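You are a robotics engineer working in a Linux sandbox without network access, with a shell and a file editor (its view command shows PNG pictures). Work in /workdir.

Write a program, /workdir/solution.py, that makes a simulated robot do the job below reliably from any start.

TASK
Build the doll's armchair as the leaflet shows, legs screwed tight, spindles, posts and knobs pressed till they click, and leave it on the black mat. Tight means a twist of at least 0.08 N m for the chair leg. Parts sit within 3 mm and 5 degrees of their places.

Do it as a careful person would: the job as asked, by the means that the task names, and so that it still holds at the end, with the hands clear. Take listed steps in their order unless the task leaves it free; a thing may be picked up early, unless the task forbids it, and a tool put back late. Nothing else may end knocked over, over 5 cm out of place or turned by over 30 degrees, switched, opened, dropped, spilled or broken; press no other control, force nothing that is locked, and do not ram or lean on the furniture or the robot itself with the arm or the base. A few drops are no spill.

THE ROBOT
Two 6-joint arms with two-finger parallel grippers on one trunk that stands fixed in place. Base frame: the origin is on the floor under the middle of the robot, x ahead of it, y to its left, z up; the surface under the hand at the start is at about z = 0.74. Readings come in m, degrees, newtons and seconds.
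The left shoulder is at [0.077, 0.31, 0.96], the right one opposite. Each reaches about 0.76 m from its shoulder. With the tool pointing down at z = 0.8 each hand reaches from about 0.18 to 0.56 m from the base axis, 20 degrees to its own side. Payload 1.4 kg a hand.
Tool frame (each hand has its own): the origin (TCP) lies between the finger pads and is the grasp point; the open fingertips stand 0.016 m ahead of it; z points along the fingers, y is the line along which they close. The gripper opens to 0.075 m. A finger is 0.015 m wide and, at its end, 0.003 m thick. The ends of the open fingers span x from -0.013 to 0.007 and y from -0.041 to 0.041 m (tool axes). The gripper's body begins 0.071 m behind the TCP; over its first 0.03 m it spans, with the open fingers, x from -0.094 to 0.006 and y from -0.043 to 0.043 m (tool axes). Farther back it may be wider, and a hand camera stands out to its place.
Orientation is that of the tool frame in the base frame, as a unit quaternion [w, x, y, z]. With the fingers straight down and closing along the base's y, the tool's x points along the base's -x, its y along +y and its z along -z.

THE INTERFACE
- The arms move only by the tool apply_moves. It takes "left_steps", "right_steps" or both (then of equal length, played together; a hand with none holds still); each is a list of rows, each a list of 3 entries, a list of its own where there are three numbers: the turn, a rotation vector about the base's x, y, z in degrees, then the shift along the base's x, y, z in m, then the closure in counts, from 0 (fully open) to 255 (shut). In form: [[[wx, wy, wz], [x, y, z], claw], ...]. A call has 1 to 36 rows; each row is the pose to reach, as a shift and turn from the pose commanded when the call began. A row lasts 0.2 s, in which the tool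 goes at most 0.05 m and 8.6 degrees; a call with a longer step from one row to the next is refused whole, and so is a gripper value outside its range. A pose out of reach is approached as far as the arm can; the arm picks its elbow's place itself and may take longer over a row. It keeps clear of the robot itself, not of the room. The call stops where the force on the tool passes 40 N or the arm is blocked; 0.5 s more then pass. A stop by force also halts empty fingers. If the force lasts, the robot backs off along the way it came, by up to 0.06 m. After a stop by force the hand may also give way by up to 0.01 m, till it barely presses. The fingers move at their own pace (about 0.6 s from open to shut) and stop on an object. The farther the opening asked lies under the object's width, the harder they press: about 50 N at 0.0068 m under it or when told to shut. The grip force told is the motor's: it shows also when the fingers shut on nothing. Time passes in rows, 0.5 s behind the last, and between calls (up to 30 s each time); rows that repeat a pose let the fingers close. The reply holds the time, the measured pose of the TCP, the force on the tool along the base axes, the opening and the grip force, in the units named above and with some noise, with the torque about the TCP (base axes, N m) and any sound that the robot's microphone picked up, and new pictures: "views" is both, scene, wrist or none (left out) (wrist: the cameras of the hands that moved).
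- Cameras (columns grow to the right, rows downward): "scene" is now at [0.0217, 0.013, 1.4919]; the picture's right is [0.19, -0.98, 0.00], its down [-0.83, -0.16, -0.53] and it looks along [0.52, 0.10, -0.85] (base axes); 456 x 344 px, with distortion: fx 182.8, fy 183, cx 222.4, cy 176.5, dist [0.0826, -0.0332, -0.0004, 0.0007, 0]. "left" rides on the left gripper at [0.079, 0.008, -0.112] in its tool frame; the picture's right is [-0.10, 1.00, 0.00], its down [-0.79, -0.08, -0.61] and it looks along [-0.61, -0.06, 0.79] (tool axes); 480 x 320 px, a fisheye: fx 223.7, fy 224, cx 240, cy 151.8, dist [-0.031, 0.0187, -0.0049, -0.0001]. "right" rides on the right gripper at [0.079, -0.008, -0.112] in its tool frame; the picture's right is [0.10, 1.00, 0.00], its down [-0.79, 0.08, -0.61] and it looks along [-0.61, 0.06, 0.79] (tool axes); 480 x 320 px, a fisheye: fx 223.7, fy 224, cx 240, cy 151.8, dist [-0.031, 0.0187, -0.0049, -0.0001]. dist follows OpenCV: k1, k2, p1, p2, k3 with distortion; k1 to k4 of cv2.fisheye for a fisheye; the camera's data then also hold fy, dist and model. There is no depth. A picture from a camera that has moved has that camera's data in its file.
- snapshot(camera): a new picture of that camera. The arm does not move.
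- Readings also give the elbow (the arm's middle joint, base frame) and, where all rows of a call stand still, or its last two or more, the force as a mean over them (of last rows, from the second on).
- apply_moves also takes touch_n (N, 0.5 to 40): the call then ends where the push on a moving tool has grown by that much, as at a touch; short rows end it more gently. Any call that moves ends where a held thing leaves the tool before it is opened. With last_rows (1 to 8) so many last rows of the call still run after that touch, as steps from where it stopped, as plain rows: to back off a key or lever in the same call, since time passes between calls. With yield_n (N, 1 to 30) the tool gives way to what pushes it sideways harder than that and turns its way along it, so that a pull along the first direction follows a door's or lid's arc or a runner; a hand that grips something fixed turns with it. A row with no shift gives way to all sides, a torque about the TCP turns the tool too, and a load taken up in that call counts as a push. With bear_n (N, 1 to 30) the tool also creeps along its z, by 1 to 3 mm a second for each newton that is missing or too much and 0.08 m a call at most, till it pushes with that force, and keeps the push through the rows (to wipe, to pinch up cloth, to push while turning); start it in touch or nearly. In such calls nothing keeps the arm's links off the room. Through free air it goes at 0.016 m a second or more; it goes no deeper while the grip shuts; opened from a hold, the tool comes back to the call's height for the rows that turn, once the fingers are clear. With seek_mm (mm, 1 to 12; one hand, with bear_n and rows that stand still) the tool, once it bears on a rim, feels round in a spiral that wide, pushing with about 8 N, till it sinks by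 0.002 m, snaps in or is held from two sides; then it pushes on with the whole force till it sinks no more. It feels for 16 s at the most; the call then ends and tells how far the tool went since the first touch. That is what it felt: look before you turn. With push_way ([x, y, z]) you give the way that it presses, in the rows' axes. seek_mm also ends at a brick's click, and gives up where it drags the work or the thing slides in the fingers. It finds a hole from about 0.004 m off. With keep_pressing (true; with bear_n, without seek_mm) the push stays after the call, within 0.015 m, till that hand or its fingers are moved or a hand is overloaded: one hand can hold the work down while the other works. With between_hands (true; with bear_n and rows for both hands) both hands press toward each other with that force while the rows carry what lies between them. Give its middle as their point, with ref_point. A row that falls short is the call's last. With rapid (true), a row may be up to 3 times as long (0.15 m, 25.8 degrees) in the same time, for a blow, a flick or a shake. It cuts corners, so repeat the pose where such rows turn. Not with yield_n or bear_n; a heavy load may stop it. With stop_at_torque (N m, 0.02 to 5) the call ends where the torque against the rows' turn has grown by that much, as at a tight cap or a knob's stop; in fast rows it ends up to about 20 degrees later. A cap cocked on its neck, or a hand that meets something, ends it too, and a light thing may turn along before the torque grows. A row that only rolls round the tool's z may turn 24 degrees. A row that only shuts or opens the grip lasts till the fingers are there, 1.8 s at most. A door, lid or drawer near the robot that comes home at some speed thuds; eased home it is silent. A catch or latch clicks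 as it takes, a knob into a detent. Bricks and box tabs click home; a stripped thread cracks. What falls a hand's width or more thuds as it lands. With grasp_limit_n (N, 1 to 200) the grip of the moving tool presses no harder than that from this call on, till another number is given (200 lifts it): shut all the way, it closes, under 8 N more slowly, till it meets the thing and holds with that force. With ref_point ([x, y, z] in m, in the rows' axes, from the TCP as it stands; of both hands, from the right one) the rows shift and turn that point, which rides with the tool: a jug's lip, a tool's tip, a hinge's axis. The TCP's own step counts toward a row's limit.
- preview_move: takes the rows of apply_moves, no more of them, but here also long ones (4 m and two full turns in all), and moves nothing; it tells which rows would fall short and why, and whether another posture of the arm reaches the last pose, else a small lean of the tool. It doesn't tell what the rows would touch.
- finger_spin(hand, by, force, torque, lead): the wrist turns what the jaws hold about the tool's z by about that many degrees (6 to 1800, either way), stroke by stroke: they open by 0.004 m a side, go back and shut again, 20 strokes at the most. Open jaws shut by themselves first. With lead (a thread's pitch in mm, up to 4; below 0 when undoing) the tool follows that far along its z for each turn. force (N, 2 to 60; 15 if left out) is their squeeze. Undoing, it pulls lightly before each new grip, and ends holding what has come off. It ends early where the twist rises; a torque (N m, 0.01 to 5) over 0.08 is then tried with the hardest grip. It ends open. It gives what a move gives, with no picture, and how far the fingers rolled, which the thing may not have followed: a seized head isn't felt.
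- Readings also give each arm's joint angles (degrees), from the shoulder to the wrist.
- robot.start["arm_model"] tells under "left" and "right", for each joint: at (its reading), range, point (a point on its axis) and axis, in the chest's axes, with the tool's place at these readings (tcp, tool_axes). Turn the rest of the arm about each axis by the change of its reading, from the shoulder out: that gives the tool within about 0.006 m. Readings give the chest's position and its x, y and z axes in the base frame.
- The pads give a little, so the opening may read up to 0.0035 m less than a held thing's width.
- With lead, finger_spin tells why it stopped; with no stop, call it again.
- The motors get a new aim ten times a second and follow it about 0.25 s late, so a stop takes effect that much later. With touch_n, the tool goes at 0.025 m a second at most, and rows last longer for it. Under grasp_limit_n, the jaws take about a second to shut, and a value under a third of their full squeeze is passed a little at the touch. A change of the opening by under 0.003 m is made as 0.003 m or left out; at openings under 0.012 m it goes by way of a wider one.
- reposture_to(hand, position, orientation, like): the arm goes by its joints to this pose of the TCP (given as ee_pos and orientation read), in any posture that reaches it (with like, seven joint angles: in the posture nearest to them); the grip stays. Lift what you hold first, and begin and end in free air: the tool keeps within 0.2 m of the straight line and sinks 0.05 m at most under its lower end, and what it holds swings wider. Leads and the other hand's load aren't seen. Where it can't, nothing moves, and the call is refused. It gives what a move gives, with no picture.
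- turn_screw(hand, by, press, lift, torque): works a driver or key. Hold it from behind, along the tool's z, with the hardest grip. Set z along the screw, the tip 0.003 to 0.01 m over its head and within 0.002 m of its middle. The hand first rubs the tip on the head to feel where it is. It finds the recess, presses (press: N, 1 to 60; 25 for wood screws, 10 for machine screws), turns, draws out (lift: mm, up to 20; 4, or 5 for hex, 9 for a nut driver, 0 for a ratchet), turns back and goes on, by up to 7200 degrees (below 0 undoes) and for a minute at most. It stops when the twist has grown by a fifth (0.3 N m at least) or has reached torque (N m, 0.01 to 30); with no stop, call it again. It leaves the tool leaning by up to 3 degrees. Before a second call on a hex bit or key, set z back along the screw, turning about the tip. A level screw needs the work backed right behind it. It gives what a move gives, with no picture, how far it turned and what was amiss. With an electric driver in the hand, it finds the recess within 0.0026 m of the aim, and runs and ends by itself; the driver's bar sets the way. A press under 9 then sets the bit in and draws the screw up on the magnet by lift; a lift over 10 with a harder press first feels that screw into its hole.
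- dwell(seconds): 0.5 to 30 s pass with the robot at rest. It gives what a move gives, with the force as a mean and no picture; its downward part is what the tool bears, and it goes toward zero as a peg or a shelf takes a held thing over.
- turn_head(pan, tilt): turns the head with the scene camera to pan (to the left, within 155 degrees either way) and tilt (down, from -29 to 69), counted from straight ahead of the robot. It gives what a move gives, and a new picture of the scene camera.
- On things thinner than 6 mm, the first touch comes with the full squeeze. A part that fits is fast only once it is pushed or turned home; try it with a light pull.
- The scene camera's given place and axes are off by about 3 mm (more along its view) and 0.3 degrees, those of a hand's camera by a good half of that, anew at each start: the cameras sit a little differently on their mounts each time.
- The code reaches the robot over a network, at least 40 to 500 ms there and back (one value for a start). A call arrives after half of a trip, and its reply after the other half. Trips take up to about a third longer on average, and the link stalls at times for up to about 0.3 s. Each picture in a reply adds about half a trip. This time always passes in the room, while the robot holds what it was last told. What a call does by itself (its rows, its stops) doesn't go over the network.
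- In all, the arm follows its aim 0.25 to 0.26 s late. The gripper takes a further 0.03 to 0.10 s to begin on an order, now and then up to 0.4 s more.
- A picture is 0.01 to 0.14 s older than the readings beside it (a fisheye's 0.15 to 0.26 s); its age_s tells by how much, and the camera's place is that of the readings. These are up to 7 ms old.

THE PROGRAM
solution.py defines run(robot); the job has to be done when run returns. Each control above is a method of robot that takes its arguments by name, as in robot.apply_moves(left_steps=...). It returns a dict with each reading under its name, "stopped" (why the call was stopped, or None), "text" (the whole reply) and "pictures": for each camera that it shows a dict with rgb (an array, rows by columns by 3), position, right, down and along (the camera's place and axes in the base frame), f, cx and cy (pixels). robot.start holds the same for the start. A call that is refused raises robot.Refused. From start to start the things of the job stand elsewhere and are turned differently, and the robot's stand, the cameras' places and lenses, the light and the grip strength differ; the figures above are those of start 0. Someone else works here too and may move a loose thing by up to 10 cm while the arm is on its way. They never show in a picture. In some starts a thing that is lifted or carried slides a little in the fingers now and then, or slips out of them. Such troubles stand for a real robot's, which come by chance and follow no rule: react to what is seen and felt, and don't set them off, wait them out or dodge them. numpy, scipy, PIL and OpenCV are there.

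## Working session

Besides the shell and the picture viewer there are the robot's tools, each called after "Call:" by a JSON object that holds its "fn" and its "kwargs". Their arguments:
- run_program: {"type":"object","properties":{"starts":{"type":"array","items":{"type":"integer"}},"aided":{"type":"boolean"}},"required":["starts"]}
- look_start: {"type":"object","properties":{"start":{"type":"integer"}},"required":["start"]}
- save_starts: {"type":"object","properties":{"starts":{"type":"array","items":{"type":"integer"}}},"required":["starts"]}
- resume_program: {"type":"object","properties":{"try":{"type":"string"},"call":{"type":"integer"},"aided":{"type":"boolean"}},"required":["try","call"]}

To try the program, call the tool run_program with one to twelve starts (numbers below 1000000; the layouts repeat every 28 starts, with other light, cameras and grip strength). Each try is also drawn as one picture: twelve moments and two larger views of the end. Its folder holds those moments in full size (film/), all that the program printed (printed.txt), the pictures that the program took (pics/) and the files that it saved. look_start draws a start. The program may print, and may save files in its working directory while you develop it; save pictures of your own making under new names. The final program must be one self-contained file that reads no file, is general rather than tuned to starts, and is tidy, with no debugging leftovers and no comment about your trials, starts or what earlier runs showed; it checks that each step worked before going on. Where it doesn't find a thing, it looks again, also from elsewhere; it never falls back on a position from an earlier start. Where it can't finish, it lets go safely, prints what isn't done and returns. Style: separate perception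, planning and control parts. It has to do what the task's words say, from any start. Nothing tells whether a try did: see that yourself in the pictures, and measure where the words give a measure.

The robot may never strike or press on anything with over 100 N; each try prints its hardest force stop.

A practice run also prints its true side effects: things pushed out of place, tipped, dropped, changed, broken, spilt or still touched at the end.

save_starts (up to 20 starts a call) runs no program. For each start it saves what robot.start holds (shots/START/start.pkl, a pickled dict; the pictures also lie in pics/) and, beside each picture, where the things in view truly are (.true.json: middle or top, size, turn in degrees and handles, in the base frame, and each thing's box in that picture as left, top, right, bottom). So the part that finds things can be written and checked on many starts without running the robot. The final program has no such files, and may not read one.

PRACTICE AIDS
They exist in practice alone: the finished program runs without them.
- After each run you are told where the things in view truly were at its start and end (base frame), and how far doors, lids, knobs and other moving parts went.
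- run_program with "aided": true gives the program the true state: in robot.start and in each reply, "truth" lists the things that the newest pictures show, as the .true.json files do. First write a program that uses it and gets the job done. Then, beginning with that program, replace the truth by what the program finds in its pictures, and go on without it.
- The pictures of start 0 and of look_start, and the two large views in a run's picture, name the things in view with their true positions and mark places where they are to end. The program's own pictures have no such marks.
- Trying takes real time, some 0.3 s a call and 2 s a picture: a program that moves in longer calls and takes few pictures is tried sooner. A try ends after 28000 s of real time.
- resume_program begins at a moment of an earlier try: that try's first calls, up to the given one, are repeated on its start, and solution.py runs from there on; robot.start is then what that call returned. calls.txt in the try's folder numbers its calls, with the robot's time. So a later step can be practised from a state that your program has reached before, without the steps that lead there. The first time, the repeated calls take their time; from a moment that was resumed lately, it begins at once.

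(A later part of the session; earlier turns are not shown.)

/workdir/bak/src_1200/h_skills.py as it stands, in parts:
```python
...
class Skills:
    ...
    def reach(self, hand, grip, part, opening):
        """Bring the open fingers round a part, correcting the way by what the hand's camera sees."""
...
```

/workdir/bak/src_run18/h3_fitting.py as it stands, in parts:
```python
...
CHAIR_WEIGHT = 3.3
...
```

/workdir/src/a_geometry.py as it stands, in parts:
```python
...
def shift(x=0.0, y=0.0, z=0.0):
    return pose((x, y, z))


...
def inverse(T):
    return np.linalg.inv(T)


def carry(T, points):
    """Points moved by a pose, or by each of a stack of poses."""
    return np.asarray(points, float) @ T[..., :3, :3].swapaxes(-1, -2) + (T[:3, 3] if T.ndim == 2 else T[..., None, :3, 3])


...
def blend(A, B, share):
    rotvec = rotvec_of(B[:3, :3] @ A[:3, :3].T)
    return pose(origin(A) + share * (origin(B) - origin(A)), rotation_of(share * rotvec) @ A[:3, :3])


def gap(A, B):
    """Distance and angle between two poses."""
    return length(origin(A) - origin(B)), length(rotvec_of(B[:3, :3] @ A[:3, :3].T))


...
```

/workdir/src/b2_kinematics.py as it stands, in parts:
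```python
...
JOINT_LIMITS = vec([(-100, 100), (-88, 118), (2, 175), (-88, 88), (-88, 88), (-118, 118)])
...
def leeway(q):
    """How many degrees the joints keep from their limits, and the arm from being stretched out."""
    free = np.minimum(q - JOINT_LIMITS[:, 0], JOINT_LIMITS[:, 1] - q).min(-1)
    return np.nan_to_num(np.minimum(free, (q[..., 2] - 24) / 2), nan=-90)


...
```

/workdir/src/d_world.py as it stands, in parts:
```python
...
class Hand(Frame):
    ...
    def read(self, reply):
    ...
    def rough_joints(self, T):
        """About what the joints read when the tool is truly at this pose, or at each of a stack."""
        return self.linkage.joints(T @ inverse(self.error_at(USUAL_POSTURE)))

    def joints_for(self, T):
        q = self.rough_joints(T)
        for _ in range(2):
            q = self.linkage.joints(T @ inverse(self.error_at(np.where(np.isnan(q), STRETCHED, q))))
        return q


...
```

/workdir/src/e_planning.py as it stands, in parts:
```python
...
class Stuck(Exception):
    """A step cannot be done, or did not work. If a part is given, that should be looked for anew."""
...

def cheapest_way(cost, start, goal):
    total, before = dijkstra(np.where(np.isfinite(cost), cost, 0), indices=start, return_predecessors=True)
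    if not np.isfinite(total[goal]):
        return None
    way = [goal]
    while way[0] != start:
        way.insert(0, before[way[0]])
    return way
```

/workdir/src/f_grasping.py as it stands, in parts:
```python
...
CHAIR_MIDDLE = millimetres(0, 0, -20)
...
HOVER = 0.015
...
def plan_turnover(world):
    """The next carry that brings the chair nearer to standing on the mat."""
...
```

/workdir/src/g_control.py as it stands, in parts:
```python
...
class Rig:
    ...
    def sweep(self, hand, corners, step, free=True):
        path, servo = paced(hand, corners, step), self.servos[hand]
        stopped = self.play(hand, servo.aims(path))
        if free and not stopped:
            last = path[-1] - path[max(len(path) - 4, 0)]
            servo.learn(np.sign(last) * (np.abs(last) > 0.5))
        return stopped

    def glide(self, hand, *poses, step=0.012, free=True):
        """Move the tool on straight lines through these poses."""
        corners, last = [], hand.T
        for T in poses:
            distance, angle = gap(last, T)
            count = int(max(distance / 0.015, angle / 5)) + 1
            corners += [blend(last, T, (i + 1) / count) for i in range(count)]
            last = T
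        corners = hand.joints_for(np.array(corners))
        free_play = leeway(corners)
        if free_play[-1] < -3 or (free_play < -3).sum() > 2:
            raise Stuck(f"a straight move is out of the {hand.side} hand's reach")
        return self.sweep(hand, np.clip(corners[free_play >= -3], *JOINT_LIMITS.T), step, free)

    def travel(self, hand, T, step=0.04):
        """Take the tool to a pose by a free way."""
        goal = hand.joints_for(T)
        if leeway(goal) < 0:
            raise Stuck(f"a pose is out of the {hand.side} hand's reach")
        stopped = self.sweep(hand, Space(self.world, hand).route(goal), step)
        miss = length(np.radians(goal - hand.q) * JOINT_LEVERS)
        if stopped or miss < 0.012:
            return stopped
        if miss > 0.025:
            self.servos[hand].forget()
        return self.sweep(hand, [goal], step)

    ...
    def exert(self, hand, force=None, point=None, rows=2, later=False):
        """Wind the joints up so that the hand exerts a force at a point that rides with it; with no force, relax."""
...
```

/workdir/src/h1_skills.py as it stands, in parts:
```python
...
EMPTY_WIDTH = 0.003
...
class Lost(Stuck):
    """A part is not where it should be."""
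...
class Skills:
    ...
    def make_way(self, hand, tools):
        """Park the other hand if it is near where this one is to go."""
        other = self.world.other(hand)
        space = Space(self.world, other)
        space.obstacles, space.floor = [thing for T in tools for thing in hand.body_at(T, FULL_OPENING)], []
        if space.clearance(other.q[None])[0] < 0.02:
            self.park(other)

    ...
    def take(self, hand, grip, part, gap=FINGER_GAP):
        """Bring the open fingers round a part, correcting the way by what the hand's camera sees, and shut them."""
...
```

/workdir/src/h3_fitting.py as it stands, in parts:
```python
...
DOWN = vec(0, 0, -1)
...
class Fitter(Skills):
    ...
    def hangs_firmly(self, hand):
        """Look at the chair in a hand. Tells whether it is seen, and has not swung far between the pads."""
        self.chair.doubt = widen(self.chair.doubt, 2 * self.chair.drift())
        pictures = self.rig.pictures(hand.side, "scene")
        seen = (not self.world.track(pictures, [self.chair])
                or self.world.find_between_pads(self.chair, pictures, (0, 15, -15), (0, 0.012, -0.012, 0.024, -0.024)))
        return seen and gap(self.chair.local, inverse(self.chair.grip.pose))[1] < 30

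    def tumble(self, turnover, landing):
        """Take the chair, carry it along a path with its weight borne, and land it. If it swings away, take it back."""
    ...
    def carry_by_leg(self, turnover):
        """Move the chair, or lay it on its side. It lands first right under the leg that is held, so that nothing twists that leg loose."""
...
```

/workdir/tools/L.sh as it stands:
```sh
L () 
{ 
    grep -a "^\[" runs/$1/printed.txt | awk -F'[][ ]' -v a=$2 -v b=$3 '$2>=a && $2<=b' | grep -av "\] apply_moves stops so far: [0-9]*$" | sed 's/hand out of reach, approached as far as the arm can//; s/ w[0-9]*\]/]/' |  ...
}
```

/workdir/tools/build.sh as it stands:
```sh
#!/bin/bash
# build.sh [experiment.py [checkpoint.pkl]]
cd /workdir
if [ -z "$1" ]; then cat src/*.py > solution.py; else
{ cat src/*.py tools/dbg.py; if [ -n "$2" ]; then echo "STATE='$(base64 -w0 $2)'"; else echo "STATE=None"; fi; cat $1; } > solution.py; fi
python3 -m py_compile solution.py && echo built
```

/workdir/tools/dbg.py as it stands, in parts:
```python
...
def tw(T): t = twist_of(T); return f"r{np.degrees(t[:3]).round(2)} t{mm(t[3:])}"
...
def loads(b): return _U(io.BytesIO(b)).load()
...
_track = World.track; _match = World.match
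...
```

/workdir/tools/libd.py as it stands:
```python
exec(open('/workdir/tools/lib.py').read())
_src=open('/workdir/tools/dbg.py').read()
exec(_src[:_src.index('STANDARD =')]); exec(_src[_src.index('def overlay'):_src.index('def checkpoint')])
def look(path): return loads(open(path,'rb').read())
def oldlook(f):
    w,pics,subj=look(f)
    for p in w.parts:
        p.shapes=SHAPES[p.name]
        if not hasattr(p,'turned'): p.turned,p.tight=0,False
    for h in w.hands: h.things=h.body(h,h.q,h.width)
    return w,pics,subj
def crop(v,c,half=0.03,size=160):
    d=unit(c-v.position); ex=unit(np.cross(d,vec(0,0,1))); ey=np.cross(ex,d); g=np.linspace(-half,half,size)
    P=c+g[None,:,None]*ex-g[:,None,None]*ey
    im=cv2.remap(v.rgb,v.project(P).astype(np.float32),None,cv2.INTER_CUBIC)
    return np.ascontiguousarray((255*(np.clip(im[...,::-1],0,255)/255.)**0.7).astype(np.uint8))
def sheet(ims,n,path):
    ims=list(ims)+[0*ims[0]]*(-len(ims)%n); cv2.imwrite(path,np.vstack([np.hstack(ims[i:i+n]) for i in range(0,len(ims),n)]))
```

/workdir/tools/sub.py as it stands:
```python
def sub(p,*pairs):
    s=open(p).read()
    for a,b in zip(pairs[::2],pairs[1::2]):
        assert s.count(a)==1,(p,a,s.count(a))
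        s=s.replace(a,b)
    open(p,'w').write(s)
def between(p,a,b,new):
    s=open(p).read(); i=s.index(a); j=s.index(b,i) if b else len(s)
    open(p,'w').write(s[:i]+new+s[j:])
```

```bash
cd /workdir; cat src/h3_fitting.py; . tools/L.sh; L 021_start128 384 396 200;  L 021_start128 440 480 200
```

```text
# ======================================================================================
# Control: fitting parts, screwing legs and turning the chair over.
# ======================================================================================

DOWN = vec(0, 0, -1)
STROKE_OPENING = 0.040
THREAD_PITCH = 0.001
THREAD_LENGTH = 0.003
SURELY_FREE = 1020
CLICKING = ("spindle", "tall post", "short post", "knob")
FIRM_PUSHES = (19, 25, 32)
GENTLE_PUSHES = (4, 8)


class Fitter(Skills):
    def tool_for(self, part, home, height):
        """The pose of the tool with which a held part is so high above its home, which is given in the chair's axes."""
        return self.chair.T @ home @ shift(z=height) @ inverse(part.local)

    def height_of(self, part, home):
        return carry(inverse(self.chair.T @ home) @ part.T, part.pins)[:, 2].max()

    def is_past(self, part, home, mouth):
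        """Whether a part has gone down past a mouth. The farther aside it seems, the surer that must be, since the arm flexes."""
        aside = np.linalg.norm((carry(inverse(self.chair.T @ home) @ part.T, part.pins) - part.pins)[:, :2], axis=1).max()
        return mouth - self.height_of(part, home) > np.clip(aside, 0.003, 0.006)

    def home_of(self, part, seating):
        """The pose of a part when it is home. It keeps the way that it faces as far as its symmetry allows."""
        facing, step = heading((inverse(self.chair.T @ seating.pose) @ part.T)[:3, 0]), SYMMETRY[part.name]
        return seating.pose @ turn(z=step * round(facing / step) if step else facing)

    def watch(self, part):
        """Bring a held part and the chair up to date."""
        self.look(self.eyes(part.parent, part.position), part, self.chair)

    def present(self, part, move, seating):
        """Hold a part just above the place where it meets the chair, in sight of the other hand's camera."""
        hand, home, mouth = move.hand, inverse(self.chair.T) @ move.target.pose, seating.mouths[0]
        tools = [self.tool_for(part, home, height) for height in (mouth + 0.02, mouth / 2, 0)]
        self.make_way(hand, tools)
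        self.travel(hand, tools[0])
        self.post_watcher(hand, origin(move.target.pose @ shift(z=seating.mouths[:2].mean())), tools)
        part.doubt = widen(part.doubt, 3 * part.drift())
        self.watch(part)
        if leeway(hand.joints_for(np.array([self.tool_for(part, home, height) for height in (mouth, 0)]))).min() < 1:
            raise Stuck(f"the {part.name} cannot be fitted in this grip")
        self.rig.clicked, part.pressed = False, 0
        self.glide(hand, self.tool_for(part, home, mouth + 0.02), self.tool_for(part, home, mouth + 0.005))

    def scrub(self, part, home, mouth):
        """Rub a part round in a widening spiral on the rim that it has landed on, pressing lightly."""
        hand, twist = part.parent, 1.2 * (len(part.pins) > 1)
        spiral = [turn(z=angle) @ shift(0.0006 + angle / 600000) @ turn(z=twist * math.sin(angle / 130) - angle)
                  for angle in range(0, 1081, 45)]
        self.rig.exert(hand, 2.5 * DOWN, part.position, later=True)
        self.glide(hand, *[self.tool_for(part, home @ offset, mouth - 0.002) for offset in spiral],
                   self.tool_for(part, home, mouth - 0.005), step=0.002, free=False)
        self.rig.exert(hand, later=True)

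    def engage(self, part, home, mouth):
        """Lower a part past a height at which it may catch. If it lands on the rim, scrub; if that fails, lift it and aim anew."""
        hand = part.parent
        for _ in range(5):
            if self.height_of(part, home) > mouth + 0.008:
                self.glide(hand, self.tool_for(part, home, mouth + 0.005), step=0.006, free=False)
            self.watch(part)
            if self.height_of(part, home) > mouth:
                self.rig.settle(hand, self.tool_for(part, home, mouth + 0.003), carry(part.local, part.pins), within=0.0007, tries=4)
            self.glide(hand, self.tool_for(part, home, mouth - 0.007), step=0.003, free=False)
            if not self.is_past(part, home, mouth):
                self.scrub(part, home, mouth)
            if self.is_past(part, home, mouth):
                return
            self.glide(hand, self.tool_for(part, home, mouth + 0.004), step=0.004, free=False)
            part.doubt = widen(part.doubt, 2 * part.drift())
        raise Stuck(f"the {part.name} does not find its place")

    def press(self, part, home):
        """Push harder and harder, until the part has clicked or, if it is one that does not click, is down."""
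        hand, clicks = part.parent, part.name in CLICKING
        forces = FIRM_PUSHES if clicks else GENTLE_PUSHES
        for force in forces:
            if self.rig.clicked if clicks else self.height_of(part, home) < 0.0007:
                break
            self.make_way(hand, [self.rig.aim_for(hand, share * force * DOWN, part.middle) for share in (0.3, 0.65, 1)])
            part.pressed += force == FIRM_PUSHES[-1]
            if self.rig.push(hand, force * DOWN, part.middle):
                break
        self.check(hand, self.rig.exert(hand, rows=6))
        part.done = clicks and self.rig.clicked

    def insert(self, part, seating):
        """Take a held part down to its home from wherever it is on the way there, and let go of it."""
        hand, home = part.parent, self.home_of(part, seating)
        for mouth in seating.mouths:
            if not self.is_past(part, home, mouth):
                self.engage(part, home, mouth)
        self.glide(hand, self.tool_for(part, home, 0.001 if part.name == "leg" else -0.001), step=0.004, free=False)
        if part.name != "leg":
            self.press(part, home)
        if part.name in CLICKING and not part.done:
            part.doubt = widen(part.doubt, 3 * part.drift())
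            self.watch(part)
            if not self.is_past(part, home, seating.mouths[0]):
                raise Stuck(f"the {part.name} is not in its hole")
        self.release(part, FINGER_GAP if part.name == "leg" else RELEASE_GAP, self.chair)
        part.local = home
        self.withdraw(hand)
        if part.name != "leg" and not part.done:
            self.verify(part, home, hand)

    def verify(self, part, home, hand):
        """Make sure by sight that a part is home which has not clicked: it has no click, or it has twice taken the hardest push."""
        part.doubt = spread(tilt=2, yaw=1, xy=0.0007, z=0.003)
        self.look(self.eyes(hand, part.position), part, self.chair)
        distance, angle = gap(part.local, home)
        if part.name in CLICKING and part.pressed < 2 or distance > 0.002 or angle > 3:
            raise Stuck(f"the {part.name} is not home")
        part.local, part.done = home, True

    def screw(self, leg, seating):
        """Turn a leg stroke by stroke, until it is so tight that it drags the seat round while it is pressed down."""
        def follow_thread():
            leg.local = seating.pose @ shift(z=max(THREAD_LENGTH - THREAD_PITCH * leg.turned / 360, 0))

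        def tools(*angles):
            follow_thread()
            return [pose(leg.position, facing) @ turn(z=first - angle) @ grip.pose for angle in angles]

        def arc(start, end, free=False):
            self.glide(hand, *tools(*np.linspace(start, end, int(abs(end - start) / 10) + 2)[1:]), step=0.022, free=free)

        def drags_seat(angle):
            """Go on with a stroke in small steps. Gives the angle reached, and whether the seat has come along."""
            self.look([hand.side], self.chair)
            before = heading(self.chair.T[:3, 0])
            while angle < span - 6:
                step = min(12, span - angle)
                arc(angle, angle + step)
                angle, leg.turned = angle + step, leg.turned + step
                self.chair.local = turn_about(leg.position, DOWN * step / 3) @ self.chair.local
                self.chair.doubt = widen(self.chair.doubt, seen_from(inverse(leg.local), spread(yaw=5)))
                self.look([hand.side], self.chair)
                if wrap(before - heading(self.chair.T[:3, 0])) > 4:
                    return angle, True
            return angle, False

        follow_thread()
        (hand, grip, first, span), facing = plan_strokes(self.world, leg), leg.T[:3, :3]
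        self.make_way(hand, tools(*np.linspace(0, span, 5)))
        self.rig.set_opening(hand, STROKE_OPENING, later=True)
        entry = Space(self.world, hand, STROKE_OPENING).withdrawal(*tools(span / 2))
        if entry is None:
            raise Stuck("no way to a leg")
        entry = inverse(*tools(span / 2)) @ entry
        self.travel(hand, tools(span / 2)[0] @ entry)
        self.look([hand.side], leg, self.chair)
        self.glide(hand, tools(span / 2)[0] @ entry, *tools(*np.linspace(span / 2, 0, 10)), step=0.014)
        while leg.turned < 2 * SURELY_FREE:
            self.look([hand.side], self.chair)
            self.rig.settle(hand, *tools(0), within=0.0012, tries=3)
            angle = min(span, max(SURELY_FREE - leg.turned, 0))
            leg.turned += angle
            self.rig.shut(hand, later=True)
            self.rig.exert(hand, DOWN * (2 if angle == span else 5), leg.position, later=True)
            arc(0, angle)
            self.check_grip(hand, grip, leg)
            if angle < span:
                angle, leg.done = drags_seat(angle)
            self.rig.exert(hand, later=True)
            self.rig.set_opening(hand, STROKE_OPENING, later=not leg.done)
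            if leg.done:
                return self.withdraw(hand)
            arc(angle, 0, free=True)
        raise Stuck("a leg does not get tight")

    def hangs_firmly(self, hand):
        """Look at the chair in a hand. Tells whether it is seen, and has not swung far between the pads."""
        self.chair.doubt = widen(self.chair.doubt, 2 * self.chair.drift())
        pictures = self.rig.pictures(hand.side, "scene")
        seen = (not self.world.track(pictures, [self.chair])
                or self.world.find_between_pads(self.chair, pictures, (0, 15, -15), (0, 0.012, -0.012, 0.024, -0.024)))
        return seen and gap(self.chair.local, inverse(self.chair.grip.pose))[1] < 30

    def tumble(self, turnover, landing):
        """Take the chair, carry it along a path with its weight borne, and land it. If it swings away, take it back."""
        hand, grip, path = turnover.hand, turnover.grip, turnover.path

        def bear(*poses, step=0.012):
            tools = np.array(poses) @ inverse(self.chair.local)
            if leeway(hand.rough_joints(tools)).min() < 1:
                tools = np.array(poses) @ grip.pose
            self.glide(hand, *tools, step=step, free=False)
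            trail.extend(tools)

        self.make_way(hand, path[::3] @ grip.pose)
        self.take(hand, grip, self.chair)
        trail, as_taken = [hand.T], self.chair.local
        self.rig.exert(hand, -CHAIR_WEIGHT * DOWN, carry(self.chair.T, CHAIR_MIDDLE), rows=4, later=True)
        for poses in ([shift(z=HOVER) @ self.chair.T], path[1:5], path[5:9], [*path[9:-1], shift(z=HOVER) @ landing]):
            bear(*poses)
            if not self.hangs_firmly(hand):
                self.chair.local = as_taken
                self.glide(hand, *trail[::-1], free=False)
                raise Lost(self.chair)
        bear(shift(z=-0.002) @ landing, step=0.004)
        self.rig.exert(hand, rows=3)

    def carry_by_leg(self, turnover):
        """Move the chair, or lay it on its side. It lands first right under the leg that is held, so that nothing twists that leg loose."""
        hand, end = turnover.hand, turnover.path[-1]
        held, axis = origin(end @ turnover.grip.pose), end[:3, 2]
        self.tumble(turnover, turn_about(held, 1.5 * axis * np.sign(np.cross(axis, origin(end) - held)[2])) @ end)
        self.leave(self.chair, end)
        self.withdraw(hand)
        self.chair.doubt = self.chair.doubt_on_bench(tilt=2, yaw=3, xy=0.004, z=0.001)
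        self.look([hand.side, "scene"], self.chair)

    def stand_up(self, turnover):
        """Stand the chair on two feet, and let it down on the others with the lower finger."""
        hand, end, side = turnover.hand, turnover.path[-1], lying_side(self.chair)
        self.tumble(turnover, end)
        self.leave(self.chair, end, (FORK_OPENING - turnover.grip.width) / 2)
        self.chair.local, way = lowering(self.chair.T, hand.T, side, turnover.tipped)
        self.glide(hand, *way, step=0.006, free=False)
        self.chair.doubt = self.chair.doubt_on_bench(tilt=0.3, yaw=3, xy=0.005, z=0.001)
        self.withdraw(hand)
        self.look([hand.side, "scene"], self.chair)
[385 866s] ## carry_by_leg left tipped 0.0 to r[-81.71  23.84 -26.15] t[444.   39.8 827.2]
[388 902s] look 0.83/883 | l  r[0.11 0.04 0.02] t[ 0.2  0.2 -0.5] | seat 0.78 r[0.08 0.13 0.53] t[-0.1 -0.2 -0.1]
[389 904s] left [0.4936 0.0385 0.8359] q [-27.  34. 102.   2. -25.  26.] lag [-0.5  1.6 -1.7 -0.3  0.2 -0.1] F [-3.4  2.7  0.7] M [-0.01  0.06 -0.02] w 39.4 miss [-2.5  0.7 -0.2] [0.1 0.4 0.2]
[390 904s] look 0.82/846 | l  r[-0.08  0.12 -0.09] t[0.3 0.2 0. ] | seat 0.78 r[0.05 0.01 0.03] t[-0.1  0.   0.1]
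[391 907s] left [0.5053 0.0194 0.8154] q [-28.  39.  98.  -0. -24.  25.] lag [-0.7  1.2 -1.4 -0.1  0.7 -0.3] F [-2.2  1.1  2.5] M [0.06 0.05 0.01] w 39.4 miss [-0.  -0.1 -0.3] [-0.3  0.1 -0.2]
[391 907s]   settle True [-0.  -0.1 -0.3]
[392 908s] ##  took left  seat held [ 0.423 -0.006  0.751] x-33 z[-0. -0. -1.] lean 45 w 21.4
[393 911s] left [0.5058 0.0181 0.8293] q [-28.  38.  97.   2. -24.  25.] lag [-0.5 -0.4 -1.5  1.   0.2 -0.1] F [-3.1  2.4 -5.9] M [ 0.02 -0.39  0.  ] w 21.4 miss [ 0.1 -0.7 -0.8] [-0.1 -0.1  0.1]
[395 911s] look 0.79/705 0.85/561 | l  r[ 0.04  0.26 -0.06] t[ 2.1 -0.6  0.7] | seat 0.76 r[-0.05  0.34  0.05] t[ 0.6  0.3 -0.2]
[396 916s] left [ 0.4902 -0.0012  0.8904] q [-41.  32.  90.  17.   6.  32.] lag [-0.5 -0.2 -2.   1.6  0.4  0.6] F [-1.1  1.6 -5.6] M [-0.09 -0.28  0.  ] w 21.4 miss [-0.6 -1.6 -1.7] [-0.4 -0.2 -0.1]
[440 995s] look 0.87/346 0.81/201 | l  r[-0.04  0.02 -0.02] t[ 0.  -0.3  0. ]
[443 1007s] look 0.87/426 0.92/532 | l  r[0.13 0.18 0.05] t[-0.2 -0.8 -1.3]
[443 1007s] ## carry_by_leg left tipped 0.0 to r[ 83.4   -9.9  -11.24] t[428.6   3.7 827.3]
[447 1036s] look 0.88/719 | l  r[0.02 0.11 0.42] t[-1.4  0.4  0.8] | seat 0.89 r[ 0.07 -0.05 -0.05] t[ 0.2 -0.5 -0.4]
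[448 1038s] left [0.4355 0.002  0.8068] q [-55.  53.  77.  48.  29.  88.] lag [ 0.3  1.5 -0.7  0.   0.9  0.3] F [-0.3 -0.7  1.7] M [0.02 0.04 0.04] w 40.3 miss [-2. -0. -2.] [-0.   0.6 -0.3]
[449 1038s] look 0.89/669 | l  r[ 0.09  0.06 -0.24] t[ 1.1 -0.1  1.1] | seat 0.90 r[ 0.07 -0.03  0.02] t[ 0.  -0.  -0.2]
[450 1041s] left [0.4471 0.0111 0.7833] q [-53.  55.  79.  43.  30.  90.] lag [ 0.4  1.9 -1.2  0.4  0.8  0.4] F [-1.2 -1.8  1.5] M [-0.02  0.05  0.01] w 40.3 miss [-1.9  0.4 -0.7] [-0.2  0.2 -0.1]
[453 1044s]   settle False [ 0.6 -0.4  1. ]
[454 1045s] ##  took left  seat held [0.536 0.005 0.752] x-54 z[-0.  0. -1.] lean 30 w 22.7
[455 1047s] left [0.4499 0.0093 0.8007] q [-53.  54.  76.  46.  30.  90.] lag [-0.3 -0.3 -1.6  0.9 -0.3 -0. ] F [-1.1  4.5 -3.8] M [-0.01  0.21  0.01] w 22.7 miss [ 0.3 -0.6 -0.1] [-0.  -0.1  0. ]
[457 1047s] look 0.89/690 0.86/411 | l  r[ 0.18  0.04 -0.18] t[-0.1 -0.5  1.5] | seat 0.86 r[-5.58 -0.94 -0.01] t[-1.2  3.7  6. ]
[458 1052s] left [0.4339 0.0106 0.8666] q [-47.  46.  66.  64.   7.  84.] lag [ 0.2 -0.2 -1.6  1.3 -0.7 -0.7] F [ 2.8 -3.4 -4.6] M [ 0.06  0.16 -0.05] w 22.7 miss [ 2.7 -0.3  0.1] [-0.1 -0.4 -0.3]
[460 1052s] look 0.67/848 0.87/440 | l  r[ 0.19 -0.15 -0.01] t[-1.2 -0.4  0.9] | seat 0.53 r[-3.83 -0.2  -0.4 ] t[-0.   3.   8.9]
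[461 1058s] left [0.4136 0.0408 0.9124] q [-33.  33.  77.  63. -27.  81.] lag [ 0.3 -0.5 -0.3 -0.2 -0.8 -0.4] F [ 2.3 -3.2 -3.4] M [0.13 0.11 0.01] w 22.7 miss [ 0.6  1.  -1.7] [ 0.4  0.  -0.1]
[463 1058s] look 0.76/609 0.88/510 | l  r[ 0.09  0.06 -0.28] t[-0.1 -0.9  1.6] | seat 0.74 r[-6.02  0.02 -0.55] t[-0.7  1.9  3.1]
[464 1064s] left [0.3871 0.0658 0.9061] q [-23.  19. 106.  38. -49.  73.] lag [-0.  -0.4 -0.1 -0.5 -0.3 -0.3] F [ 0.4  0.  -3.6] M [ 0.17  0.14 -0.01] w 22.7 miss [ 0.8  1.4 -1. ] [ 0.7 -0.   0.1]
[466 1064s] look 0.75/490 0.86/545 | l  r[ 0.03 -0.01  0.  ] t[-0.1 -1.4  1.3] | seat 0.69 r[-0.12  0.14 -0.07] t[-0.1 -0.  -0.2]
[467 1068s] left [0.3879 0.0657 0.8923] q [-23.  20. 107.  36. -49.  74.] lag [ 0.1  1.3  0.8 -1.7 -0.7  0.2] F [ 0.4 -0.3  0.5] M [0.24 0.29 0.04] w 22.7 miss [1.6 1.5 2.1] [0.4 0.4 0.1]
[470 1074s] left [0.3967 0.1053 0.9261] q [-16.  19. 101.  52. -50.  83.] lag [ 0.1 -0.5 -1.2  0.5 -0.3  0.5] F [-0.1 -0.4 -1.3] M [ 0.04 -0.05  0.01] w 42.6 miss [1.4 0.  0.8] [-0.1  0.2  0.1]
[472 1074s] look 0.89/576 0.88/574 | l  r[-0.06 -0.11  0.08] t[-1.   0.7  0.5] | seat 0.85 r[ 1.77  0.63 -1.58] t[ 3.5 -1.7  0.3]
[472 1074s] ##  chair r[ 85.38  -8.45 -11.96] t[434.2   4.1 825.6]
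[472 1074s] CHECKPOINT turned
[472 1074s] ## stand_up left tipped 12 to r[ 11.93  -1.57 -14.95] t[415.6 -37.2 872.1]
[476 1082s] look 0.90/1218 | l  r[ 0.   -0.03  0.07] t[ 0.5  1.  -0.7] | seat 0.89 r[ 0.03  0.16 -0.01] t[-0.1  0.1 -0.1]
[477 1084s] left [0.4299 0.0223 0.9265] q [-37.  33.  74.  52.   4. -25.] lag [ 0.2  1.7 -0.6 -0.2 -0.5 -0. ] F [-0.1 -0.1  2.2] M [ 0.06  0.06 -0.03] w 35.8 miss [-1.4  0.3  0.5] [0.1 0.  0.1]
[478 1084s] look 0.87/1234 | l  r[-0.04  0.06  0.04] t[ 0.1 -0.2  0.3] | seat 0.83 r[ 0.   -0.06 -0.04] t[-0.3  0.1  0.1]
[479 1086s] left [0.4348 0.0197 0.893 ] q [-37.  36.  76.  48.   4. -25.] lag [ 0.5  1.1 -0.9 -0.5 -0.6  0.6] F [-4.8  2.1 -0.3] M [0.03 0.02 0.03] w 35.8 miss [-4.6  1.7 -5.8] [ 0.9  1.1 -0. ]
```

```bash
cd /workdir; . tools/L.sh; L 021_start112 422 452 200; echo; L 021_start123 638 655 200; grep -a "travel miss" runs/021_start113/printed.txt runs/021_start123/printed.txt | cut -c1-250; grep -a -h "thud" runs/02[01]_start*/printed.txt | cut -c1-120; grep -a -c "thud" runs/02[01]_start*/printed.txt | grep -v ":0"
```

```text
[422 1077s] look 0.85/855 0.90/561 | l  r[-0.18  0.11  0.04] t[-0.1  1.   0.8] | seat 0.85 r[-1.35 -0.05  1.67] t[1.  1.5 0.9]
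[422 1077s] ##  chair r[-82.4   26.17 -25.47] t[406.9   7.8 825.9]
[422 1077s] CHECKPOINT turned
[422 1077s] ## stand_up right tipped 20 to r[-19.89   2.62 -14.85] t[409.6  54.8 877.1]
[426 1095s] look 0.88/1109 | r  r[ 0.21  0.05 -0.11] t[0.3 0.1 0. ] | seat 0.86 r[-0.14  0.17 -0.13] t[-0.3 -0.2  0.4]
[427 1097s] right [ 0.3922 -0.0018  0.9262] q [ 42.  34.  73.  64. -15.  73.] lag [-0.3  1.1  0.2 -0.4  0.2 -0.4] F [2.  1.1 1.7] M [-0.02 -0.02 -0.06] w 35.3 miss [ 0.2 -0.1 -0.3] [ 0.1 -0.2 -0.2]
[428 1097s] look 0.85/1071 | r  r[-0.06 -0.01 -0.07] t[0.3 0.1 0.4] | seat 0.82 r[-0.05 -0.03  0.01] t[-0.2 -0.  -0.1]
[429 1100s] right [ 0.4009 -0.0048  0.8997] q [ 41.  35.  76.  59. -15.  72.] lag [-0.2  0.9  0.5 -0.7  0.4 -0.5] F [-0.7  0.2  1.4] M [-0.08 -0.01 -0.01] w 35.3 miss [0.4 0.1 0.5] [ 0.1 -0.  -0.3]
[429 1100s]   settle True [0.4 0.1 0.5]
[430 1102s] ##  took right  seat held [0.402 0.001 0.825] x-33 z[0.55 0.83 0.07] lean 19 w 17.9
[431 1104s] right [ 0.4009 -0.0053  0.9109] q [ 41.  35.  74.  62. -15.  71.] lag [-0.2 -0.9 -0.8  0.5  0.2 -0. ] F [ 2.7  2.6 -4.9] M [ 0.01 -0.15 -0.02] w 17.9 miss [ 0.  -0.  -2.3] [-0.1  0.1 -0. ]
[433 1104s] look 0.81/1134 0.88/538 | r  r[0.12 0.09 0.07] t[ 0.5 -0.   0.1] | seat 0.78 r[-0.05 -0.3  -0.04] t[0.2 0.7 0.3]
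[434 1107s] apply_moves stopped in row 7 (right hand): the held thing left the tool; the commanded pose is now the measured one
[434 1107s] right [0.4061 0.0055 0.9481] q [ 41.  35.  66.  67. -14.  69.] lag [ 0.1  0.1 -0.1 -0.2 -0.1  0.2] F [ 0.5  0.8 -0.1] M [ 0.   -0.02  0.01] w 0.0 miss [ -1.4 -23.4   9.9] [ 1.5 -1.5 -7.8]
[434 1107s] ## TROUBLE the seat is not where it should be check < glide < bear < tumble < stand_up < stand_chair < persist
[439 1111s] look 0.87/396 0.80/729 | r  r[-0.15  0.02 -0.13] t[ 0.2  0.7 -0.9]
[441 1111s] look 0.88/398 0.88/740 | r  r[ 0.01 -0.01 -0.02] t[ 0.1 -0.1  0.1]
[445 1126s] look 0.88/343 0.86/243 0.87/708 | l  r[ 0.05 -0.13  0.01] t[ 0.3 -0.3  0.4] | r  r[ 0.04 -0.02 -0.01] t[ 0.2 -0.1 -0.1]
[445 1126s] ## stand_up right tipped 20 to r[-19.89   2.62 -14.85] t[409.6  54.8 877.1]
[449 1143s] look 0.87/1122 | r  r[ 0.29 -0.03  0.17] t[-0.3 -0.7  0.5] | seat 0.86 r[-0.03  0.18 -0.03] t[ 0.2 -0.1  0. ]
[450 1145s] right [ 0.3965 -0.0035  0.927 ] q [ 42.  34.  71.  65. -15.  71.] lag [-0.1  1.2  0.2 -0.6 -0.5 -0. ] F [0.9 0.9 2.1] M [ 0.01  0.03 -0.02] w 35.0 miss [ 0.1 -1.7  0.5] [-0. -0.  0.]
[451 1145s] look 0.87/1097 | r  r[-0.07 -0.02 -0.19] t[0.2 0.7 0.3] | seat 0.85 r[ 0.   -0.07  0.03] t[ 0.   0.1 -0.1]
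[452 1148s] right [ 0.4051 -0.0059  0.901 ] q [ 41.  35.  75.  59. -15.  71.] lag [-0.2  1.5 -0.2 -0.2  0.4 -0.2] F [2.1 0.1 2.4] M [-0.08  0.03  0.02] w 35.0 miss [-0.  -0.7  1.9] [ 0.3 -0.3 -0.1]

[638 1408s] look 0.95/508 | l  r[-0.07 -0.05 -0.06] t[ 0.1 -0.3  0.2] | arm 0.97 r[ 0.   -0.41  0.04] t[-0.2 -0.1  0.6]
[639 1412s] left [0.3156 0.2545 0.7586] q [  5.  25. 136.  25. -39.  92.] lag [-1.   1.2 -0.4  0.1 -0.5 -0.3] F [-0.6  0.7  2.1] M [ 0.05  0.05 -0.06] w 47.2 miss [-2.8  1.2 -0.8] [-0.3 -0.2  0.3]
[641 1414s]   settle True [ 1.4 -0.3  0.2]
[642 1415s] ##  took left  arm held [0.321 0.245 0.748] x-90 z[0.   0.01 1.  ] lean 38 w 26.6
[643 1418s] left [0.3214 0.2542 0.7966] q [  4.  18. 133.  34. -38.  92.] lag [ 0.  -0.3 -0.6  0.2  0.2  0.3] F [ 3.1  1.4 -1.3] M [-0.01  0.05  0.  ] w 26.6 miss [0.7 0.6 0.7] [ 0.  -0.1  0. ]
[645 1428s] apply_moves stopped in row 6 (left hand): the held thing left the tool; the commanded pose is now the measured one
[645 1428s] travel miss left [ -28.   161.  -187.8] [  1.  15. 111.  52. -35.  83.]
[645 1428s] ## TROUBLE the arm is not where it should be check < travel < present < mount < persist
[649 1435s] left [0.3806 0.2771 0.927 ] q [  6.  14. 103.  66. -35.  89.] lag [ 0.3 -0.8 -0.3 -0.1 -0.9  0.6] F [ 0.6 -1.  -1.4] M [ 0.06 -0.01  0.05] w 38.1 miss [ 0.3 -0.5 -0.6] [ 0.1  0.3 -0.3]
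[651 1439s] look 0.98/249 | l  r[-0.04  0.01 -0.06] t[-0.8  0.1 -0.6]
[651 1439s] ##  inspect [0.384 0.24  0.871] False arm
[655 1448s] look 0.93/464 | l  r[-0.1  -0.18 -0.04] t[ 0.1  0.2 -0.7]
[655 1448s] identify 0.95 arm loose [0.356 0.279 0.747] x-89 z[0. 0. 1.]
[655 1448s] ##  inspect [0.36  0.283 0.747] True arm loose [0.356 0.279 0.747] x-89 z[0. 0. 1.]
runs/021_start113/printed.txt:[519 1214s w1908] travel miss right [-4.9 -4.5 -8.6] [ 40.  15. 114.   6. -11.  12.]
runs/021_start123/printed.txt:[645 1428s w2328] travel miss left [ -28.   161.  -187.8] [  1.  15. 111.  52. -35.  83.]
[404 926s w1563] apply_moves heard: thud
[435 994s w1685] apply_moves heard: thud
runs/021_start128/printed.txt:2
```

```bash
cd /workdir; cat /tmp/m1.txt | tail -30 | cut -c1-160; cat /tmp/m2.txt | tail -30 | cut -c1-160; cat tools/dbg.py | head -150
```

```text
bash: line 362: /usr/bin/time: No such file or directory
bash: line 362: /usr/bin/time: No such file or directory

# ---------------------------------------------------------------- development hooks
import pickle, time, io, base64, os, sys, traceback
np.set_printoptions(precision=4, suppress=True, linewidth=220)
DBG = dict(n=0, t0=time.time(), log=[], looks=0, t=0.0)
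def mm(v, d=1): return (np.asarray(v) * 1e3).round(d)
def tw(T): t = twist_of(T); return f"r{np.degrees(t[:3]).round(2)} t{mm(t[3:])}"
def say(*a): print(f"[{DBG['n']} {DBG['t']:.0f}s w{time.time()-DBG['t0']:.0f}]", *a, flush=True)
STANDARD = ('time_s', 'left_', 'right_', 'chest', 'head pan', 'left joints', 'right joints')
_call = Rig.call
def call(self, control, **kw):
    DBG['n'] += 1
    r = _call(self, control, **kw)
    DBG['t'] = r.get('time_s', DBG['t']); DBG['reply'] = r
    extra = [l for l in r['text'].split('\n') if l and not l.startswith(STANDARD + ('stops so far',)) and control != 'snapshot']
    if extra: say(control, ' | '.join(extra))
    if control != 'snapshot':
        DBG['log'].append((DBG['n'], control, kw, {k: v for k, v in r.items() if k not in ('pictures', 'text')},
            {h.side: (s.aim.copy(), h.q.copy(), s.load(h.q), s.sure) for h, s in self.servos.items()}))
    return r
Rig.call = call
def overlay(o, sc=2):
    v = o.view; im = (255 * (v.rgb[..., ::-1] / 255.) ** 0.75).astype(np.uint8)
    im = cv2.resize(im, None, fx=sc, fy=sc, interpolation=cv2.INTER_CUBIC)
    if len(o.pixels):
        m, e = o.edges(2); good = np.minimum(2 * m * (np.abs(e) < 1), 1).max(1)
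        for u, g in zip(o.pixels, good):
            c = tuple(np.round((u + .5) * sc - .5).astype(int)); cv2.circle(im, c, 1, (0, 255, 255) if g > 0.5 else (255, 0, 255), -1)
    return np.ascontiguousarray(im[::-1, ::-1]) if v.fisheye else im[:640, :]
class _P(pickle.Pickler):
    def persistent_id(s, o):
        if isinstance(o, list) and id(o) in _SH: return ('shapes', _SH[id(o)])
        if isinstance(o, type) and globals().get(o.__name__) is o and o.__module__ == Frame.__module__: return ('class', o.__name__)
        if o is DBG.get('robot') and o is not None: return ('robot', '')
class _U(pickle.Unpickler):
    def persistent_load(s, p): return _SHN[p[1]] if p[0] == 'shapes' else globals()[p[1]] if p[0] == 'class' else DBG.get('robot')
_SHN = dict(SHAPES, MAT=MAT, BENCH=BENCH, BORDER=BENCH_BORDER, LEAFLET=LEAFLET, PEDESTAL=PEDESTAL, F1=FINGERS[1], F2=FINGERS[-1], HOUSING=HOUSING, CAMERA=CAMERA, **{f'L{i}': l[2] for i, l in enumerate(LINKS)})
_SH = {id(v): k for k, v in _SHN.items()}
def dumps(o): f = io.BytesIO(); _P(f).dump(o); return f.getvalue()
def loads(b): return _U(io.BytesIO(b)).load()
def checkpoint(o, label):
    os.makedirs('ck', exist_ok=True); open(f"ck/{DBG['n']:04d}.pkl", 'wb').write(dumps((DBG['n'], o))); say('CHECKPOINT', label)
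_track = World.track; _match = World.match
def match(self, views, hands, subjects):
    fr = hands + subjects; before = [f.local for f in fr]
    outs = _match(self, views, hands, subjects); DBG['outs'] = outs
    say('look', ' '.join('%.2f/%d' % o.support() for o in outs), *[f"| {getattr(f,'name',None) or f.side[0]} {'%.2f' % share_found(outs, self.assembly(f)) if f in subjects else ''} {tw(inverse(b)@f.local)}" for f, b in zip(fr, before)])
    return outs
def track(self, pictures, subjects=(), *a, **k):
    os.makedirs('look', exist_ok=True); name = f"look/{DBG['n']:04d}"
    open(name + '.pkl', 'wb').write(dumps((self, pictures, subjects)))
    r = _track(self, pictures, subjects, *a, **k)
    if DBG.get('outs'): cv2.imwrite(name + '.jpg', np.hstack([overlay(o) for o in DBG['outs']]))
    return r
World.track = track; World.match = match
def status(rig, h, T=None):
    s = rig.servos[h]
    say(h.side, origin(h.T).round(4), 'q', h.q.round(0), 'lag', (s.aim - h.q - s.load(h.q)).round(1), 'F', h.force.round(1), 'M', h.torque, 'w', mm(h.width), '' if T is None else f"miss {mm(origin(h.T)-origin(T))} {rotvec_of(h.T[:3,:3]@T[:3,:3].T).round(1)}")
def develop(robot, fresh, body):
    DBG['robot'] = robot
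    try:
        if STATE:
            DBG['n'], o = loads(base64.b64decode(STATE))
        else:
            o = fresh(robot)
        body(o)
    except Exception:
        traceback.print_exc(file=sys.stdout)
    finally:
        pickle.dump(DBG['log'], open('log.pkl', 'wb')); say('END')
```

```bash
cd /workdir; export OMP_NUM_THREADS=1; grep -n "glide" exp.py | head; cat > /tmp/e2.py <<'EOF'
exec(open('/workdir/tools/sub.py').read())
between('src/g_control.py', '    def glide(self, hand, *poses, step=0.012, free=True):', '    def travel(self, hand, T, step=0.04):',
'''    def glide(self, hand, *poses, step=0.012, free=True):
        """Move the tool on straight lines through these poses."""
        corners = straight_way(hand, poses)
        if corners is None:
            raise Stuck(f"a straight move is out of the {hand.side} hand's reach")
        return self.sweep(hand, corners, step, free)

''')
sub('src/e_planning.py', '''def cheapest_way(cost, start, goal):''', '''def straight_way(hand, poses):
    """Joint vectors that take a hand on straight lines through some poses; None if that is out of its reach."""
    tools = []
    for start, end in zip([hand.T, *poses], poses):
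        distance, angle = gap(start, end)
        count = int(max(distance / 0.015, angle / 5)) + 1
        tools += [blend(start, end, (i + 1) / count) for i in range(count)]
    corners = hand.joints_for(np.array(tools))
    within = leeway(corners) >= -3
    return np.clip(corners[within], *JOINT_LIMITS.T) if within[-1] and (~within).sum() <= 2 else None


def cheapest_way(cost, start, goal):''')
EOF
cat tools/sub.py; python3 /tmp/e2.py; sed -n '/def sweep/,/def settle/p' src/g_control.py; sed -n '/^class Hand/,/^class World/p' src/d_world.py
```

```text
15:def after_glide(s, r, hand, *poses, **k):
20:wrap_method(Rig, 'glide', after=after_glide)
def sub(p,*pairs):
    s=open(p).read()
    for a,b in zip(pairs[::2],pairs[1::2]):
        assert s.count(a)==1,(p,a,s.count(a))
        s=s.replace(a,b)
    open(p,'w').write(s)
def between(p,a,b,new):
    s=open(p).read(); i=s.index(a); j=s.index(b,i) if b else len(s)
    open(p,'w').write(s[:i]+new+s[j:])
    def sweep(self, hand, corners, step, free=True):
        path, servo = paced(hand, corners, step), self.servos[hand]
        stopped = self.play(hand, servo.aims(path))
        if free and not stopped:
            last = path[-1] - path[max(len(path) - 4, 0)]
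            servo.learn(np.sign(last) * (np.abs(last) > 0.5))
        return stopped

    def glide(self, hand, *poses, step=0.012, free=True):
        """Move the tool on straight lines through these poses."""
        corners = straight_way(hand, poses)
        if corners is None:
            raise Stuck(f"a straight move is out of the {hand.side} hand's reach")
        return self.sweep(hand, corners, step, free)

    def travel(self, hand, T, step=0.04):
        """Take the tool to a pose by a free way."""
        goal = hand.joints_for(T)
        if leeway(goal) < 0:
            raise Stuck(f"a pose is out of the {hand.side} hand's reach")
        stopped = self.sweep(hand, Space(self.world, hand).route(goal), step)
        miss = length(np.radians(goal - hand.q) * JOINT_LEVERS)
        if stopped or miss < 0.012:
            return stopped
        if miss > 0.025:
            self.servos[hand].forget()
        return self.sweep(hand, [goal], step)

    def settle(self, hand, T, points=((0, 0, 0.01),), within=0.0006, slack=0.002, tries=5):
class Hand(Frame):
    """An arm and its gripper. The frame is the true pose of the tool."""

    def __init__(self, side, reply):
        super().__init__(np.eye(4))
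        self.side, self.linkage = side, Linkage(side)
        self.misreading = Misreading(self.linkage)
        self.held, self.q, self.shunned, self.wariness = None, None, [], 0.0
        self.read(reply)
        mount = inverse(self.reading) @ View.reported(reply["pictures"][side])
        self.camera = Frame(mount, spread(0.2, 0.2, 0.0018, 0.0018), self)

    def read(self, reply):
        quaternion = np.roll(reply[self.side + "_orientation"], -1)
        motors = self.linkage.joints(pose(reply[self.side + "_ee_pos"], Rotation.from_quat(quaternion).as_matrix()))
        self.q = motors if self.q is None else np.clip(self.q, motors - BACKLASH, motors + BACKLASH)
        self.reading = self.linkage.tool(self.q)
        self.width = reply[self.side + "_gripper_width"]
        self.force = vec(reply.get(self.side + "_mean force", reply[self.side + "_wrist_force"]))
        self.torque = vec(reply[self.side + "_ft_torque"])
        self.local, self.doubt = self.reading @ self.error_at(self.q), self.misreading.doubt(self.q)
        self.things = self.body(self, self.q, self.width)

    def body(self, tool, q, width):
        """The fingers, the housing, the camera's case and the links, for a tool frame and its joint angles."""
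        frames = self.linkage.links(q)
        things = [Thing("finger", shapes, shift(y=sign * width / 2), parent=tool) for sign, shapes in FINGERS.items()]
        things += [Thing("housing", HOUSING, np.eye(4), parent=tool), Thing("camera", CAMERA, np.eye(4), parent=tool)]
        return things + [Thing("link", shapes, frames[joint] @ place) for joint, place, shapes in LINKS]

    def body_at(self, T, width):
        return self.body(Frame(T), self.rough_joints(T), width)

    def sees(self, point, within=0.35):
        sight = carry(inverse(self.camera.T), point)
        return length(sight) < within and angle_between(sight, vec(0, 0, 1)) < 45

    def learn(self):
        self.misreading.learn(self.q, twist_of(inverse(self.reading) @ self.local), self.doubt)

    def error_at(self, q):
        return pose_of(self.misreading.twist(q))

    def rough_joints(self, T):
        """About what the joints read when the tool is truly at this pose, or at each of a stack."""
        return self.linkage.joints(T @ inverse(self.error_at(USUAL_POSTURE)))

    def joints_for(self, T):
        q = self.rough_joints(T)
        for _ in range(2):
            q = self.linkage.joints(T @ inverse(self.error_at(np.where(np.isnan(q), STRETCHED, q))))
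        return q


class Part(Thing):
    """A part of the kit. Its state is unseen, racked, loose, held or mounted.

    It is done once it is fast in its place. It is elusive if it has just been missed although it was there.
    """

    def __init__(self, name, local=None, parent=None, state="unseen"):
        super().__init__(name, SHAPES[name], np.eye(4) if local is None else local, np.zeros((6, 6)), parent)
        self.state = state
        self.turned, self.pressed, self.done, self.elusive, self.taken_from, self.grip = 0.0, 0, False, False, None, None

    @property
    def middle(self):
        return carry(self.T, self.shapes[0].centre)

    @property
    def lengthwise(self):
        return np.eye(3)[np.ptp(self.shapes[0].probes[:, :3], axis=0).argmax()]

    @property
    def pins(self):
        """The points at which the part meets the chair, in its own axes."""
        return vec([shape.centre for shape in self.shapes if isinstance(shape, Hole) and shape.normal[2] < 0] or [(0, 0, 0)])

    def doubt_on_bench(self, **sizes):
        return seen_from(pose(-self.middle) @ self.T, spread(**sizes))

    def drift(self):
        """How the part may have moved unseen since the last picture."""
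        if self.state == "held":
            turned = 4.0 if self.name == "knob" else 1.0 if self.name == "seat" else 0.35
            return seen_from(self.local, np.diag(np.r_[np.radians([turned, max(turned, 1.0), turned]), 0.0008, 0.0002, 0.0008]))
        if self.state == "loose":
            return self.doubt_on_bench(tilt=0.1, yaw=max(1.0, 0.09 / self.shapes[0].radius), xy=0.0015, z=0.0002)
        return spread(tilt=0.4, xy=0.0004, z=0.0002)


class World:
```

```bash
cd /workdir; export OMP_NUM_THREADS=1; cat > /tmp/e3.py <<'EOF'
exec(open('/workdir/tools/sub.py').read())
between('src/h3_fitting.py', '    def tumble(self, turnover, landing):', '    def carry_by_leg(self, turnover):',
'''    def tumble(self, turnover, landing):
        """Take the chair, carry it along a path with its weight borne, and land it. If that fails on the way, take it back."""
        hand, grip, path = turnover.hand, turnover.grip, turnover.path

        def bear(*poses, step=0.012):
            """Take the chair through some poses, making up for as much of its swing between the pads as the arm can."""
            ways = [np.array(poses) @ blend(inverse(self.chair.local), grip.pose, share) for share in (0, 0.35, 0.7, 1)]
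            tools = next((way for way in ways if leeway(hand.joints_for(way)).min() > 1 and straight_way(hand, way) is not None), ways[-1])
            self.glide(hand, *tools, step=step, free=False)
            trail.extend(tools)

        self.make_way(hand, path[::3] @ grip.pose)
        self.take(hand, grip, self.chair)
        trail, as_taken = [hand.T], self.chair.local
        self.rig.exert(hand, -CHAIR_WEIGHT * DOWN, carry(self.chair.T, CHAIR_MIDDLE), rows=4, later=True)
        try:
            for poses in ([shift(z=HOVER) @ self.chair.T], path[1:5], path[5:9], [*path[9:-1], shift(z=HOVER) @ landing]):
                bear(*poses)
                if not self.hangs_firmly(hand):
                    raise Lost(self.chair)
        except Stuck:
            if hand.width > EMPTY_WIDTH:
                self.chair.local = as_taken
                self.glide(hand, *trail[::-1], free=False)
            raise
        bear(shift(z=-0.002) @ landing, step=0.004)
        self.rig.exert(hand, rows=3)

''')
EOF
python3 /tmp/e3.py; bash tools/build.sh exp.py; ls runs/021_start128/ck | head -20; cat > tools/t95.py <<'EOF'
exec(open('/workdir/tools/libd.py').read())
run = sys.argv[1]
n, job = loads(open(f'runs/{run}/ck/{sys.argv[2]}.pkl','rb').read())
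t = plan_turnover(job.world)
print(t.hand.side, tw(t.path[-1]), t.cost)
tools = t.path @ t.grip.pose
print(np.c_[t.hand.rough_joints(tools).round(0), t.hand.joints_for(tools).round(0)])
w, pics, subj = loads(open(f'runs/{run}/look/{sys.argv[3]}.pkl','rb').read())
_track(w, pics, subj)
h = [h for h in w.hands if h.side == t.hand.side][0]
print('swing', tw(w.chair.local @ t.grip.pose))
for share in (0, .35, .7, 1):
    tools = t.path[8:] @ blend(inverse(w.chair.local), t.grip.pose, share)
    print(share, straight_way(h, tools[1:]) is not None); print(np.c_[h.rough_joints(tools).round(0), h.joints_for(tools).round(0)])
EOF
grep -a CHECKPOINT runs/021_start128/printed.txt | head -8
```

```text
built
0038.pkl
0132.pkl
0218.pkl
0306.pkl
0383.pkl
0472.pkl
0503.pkl
0531.pkl
0556.pkl
0579.pkl
0603.pkl
0627.pkl
0654.pkl
0678.pkl
0728.pkl
0786.pkl
0814.pkl
0861.pkl
0906.pkl
[38 82s w204] CHECKPOINT ## ready
[132 295s w577] CHECKPOINT ## mounted leg
[218 517s w901] CHECKPOINT ## mounted leg
[306 693s w1159] CHECKPOINT ## mounted leg
[383 860s w1411] CHECKPOINT ## mounted leg
[472 1074s w1832] CHECKPOINT turned
[503 1129s w1926] CHECKPOINT turned
[531 1187s w1996] CHECKPOINT ## mounted spindle
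```

```bash
cd /workdir; export OMP_NUM_THREADS=1; python3 tools/t95.py 021_start128 0383 0401
```

```text
left r[-81.71  23.84 -26.15] t[444.   39.8 827.2] 6.792348763934333
[[-26.  39. 100.  -1. -25.  25. -28.  39.  98.  -0. -23.  25.]
 [-26.  38.  99.   1. -25.  25. -28.  38.  97.   2. -23.  25.]
 [-30.  34.  97.   7. -15.  29. -32.  34.  96.   8. -14.  28.]
 [-35.  32.  95.  12.  -5.  32. -37.  32.  93.  13.  -3.  30.]
 [-40.  31.  92.  16.   5.  35. -41.  32.  90.  18.   7.  33.]
 [-44.  32.  89.  20.  15.  37. -46.  33.  86.  22.  17.  35.]
 [-48.  34.  86.  22.  25.  40. -50.  35.  83.  25.  27.  37.]
 [-52.  37.  83.  24.  35.  43. -54.  38.  80.  27.  37.  39.]
 [-55.  40.  81.  24.  44.  46. -57.  42.  77.  28.  46.  41.]
 [-58.  45.  80.  22.  53.  50. -60.  47.  74.  28.  55.  44.]
 [-60.  50.  79.  18.  61.  55. -62.  52.  73.  26.  63.  48.]
 [-62.  54.  79.  10.  69.  64. -63.  57.  72.  21.  71.  54.]
 [-62.  56.  79.   7.  69.  64. -63.  58.  72.  19.  71.  54.]]Traceback (most recent call last):
  File "/workdir/tools/t95.py", line 9, in <module>
    _track(w, pics, subj)
    ^^^^^^
NameError: name '_track' is not defined
```

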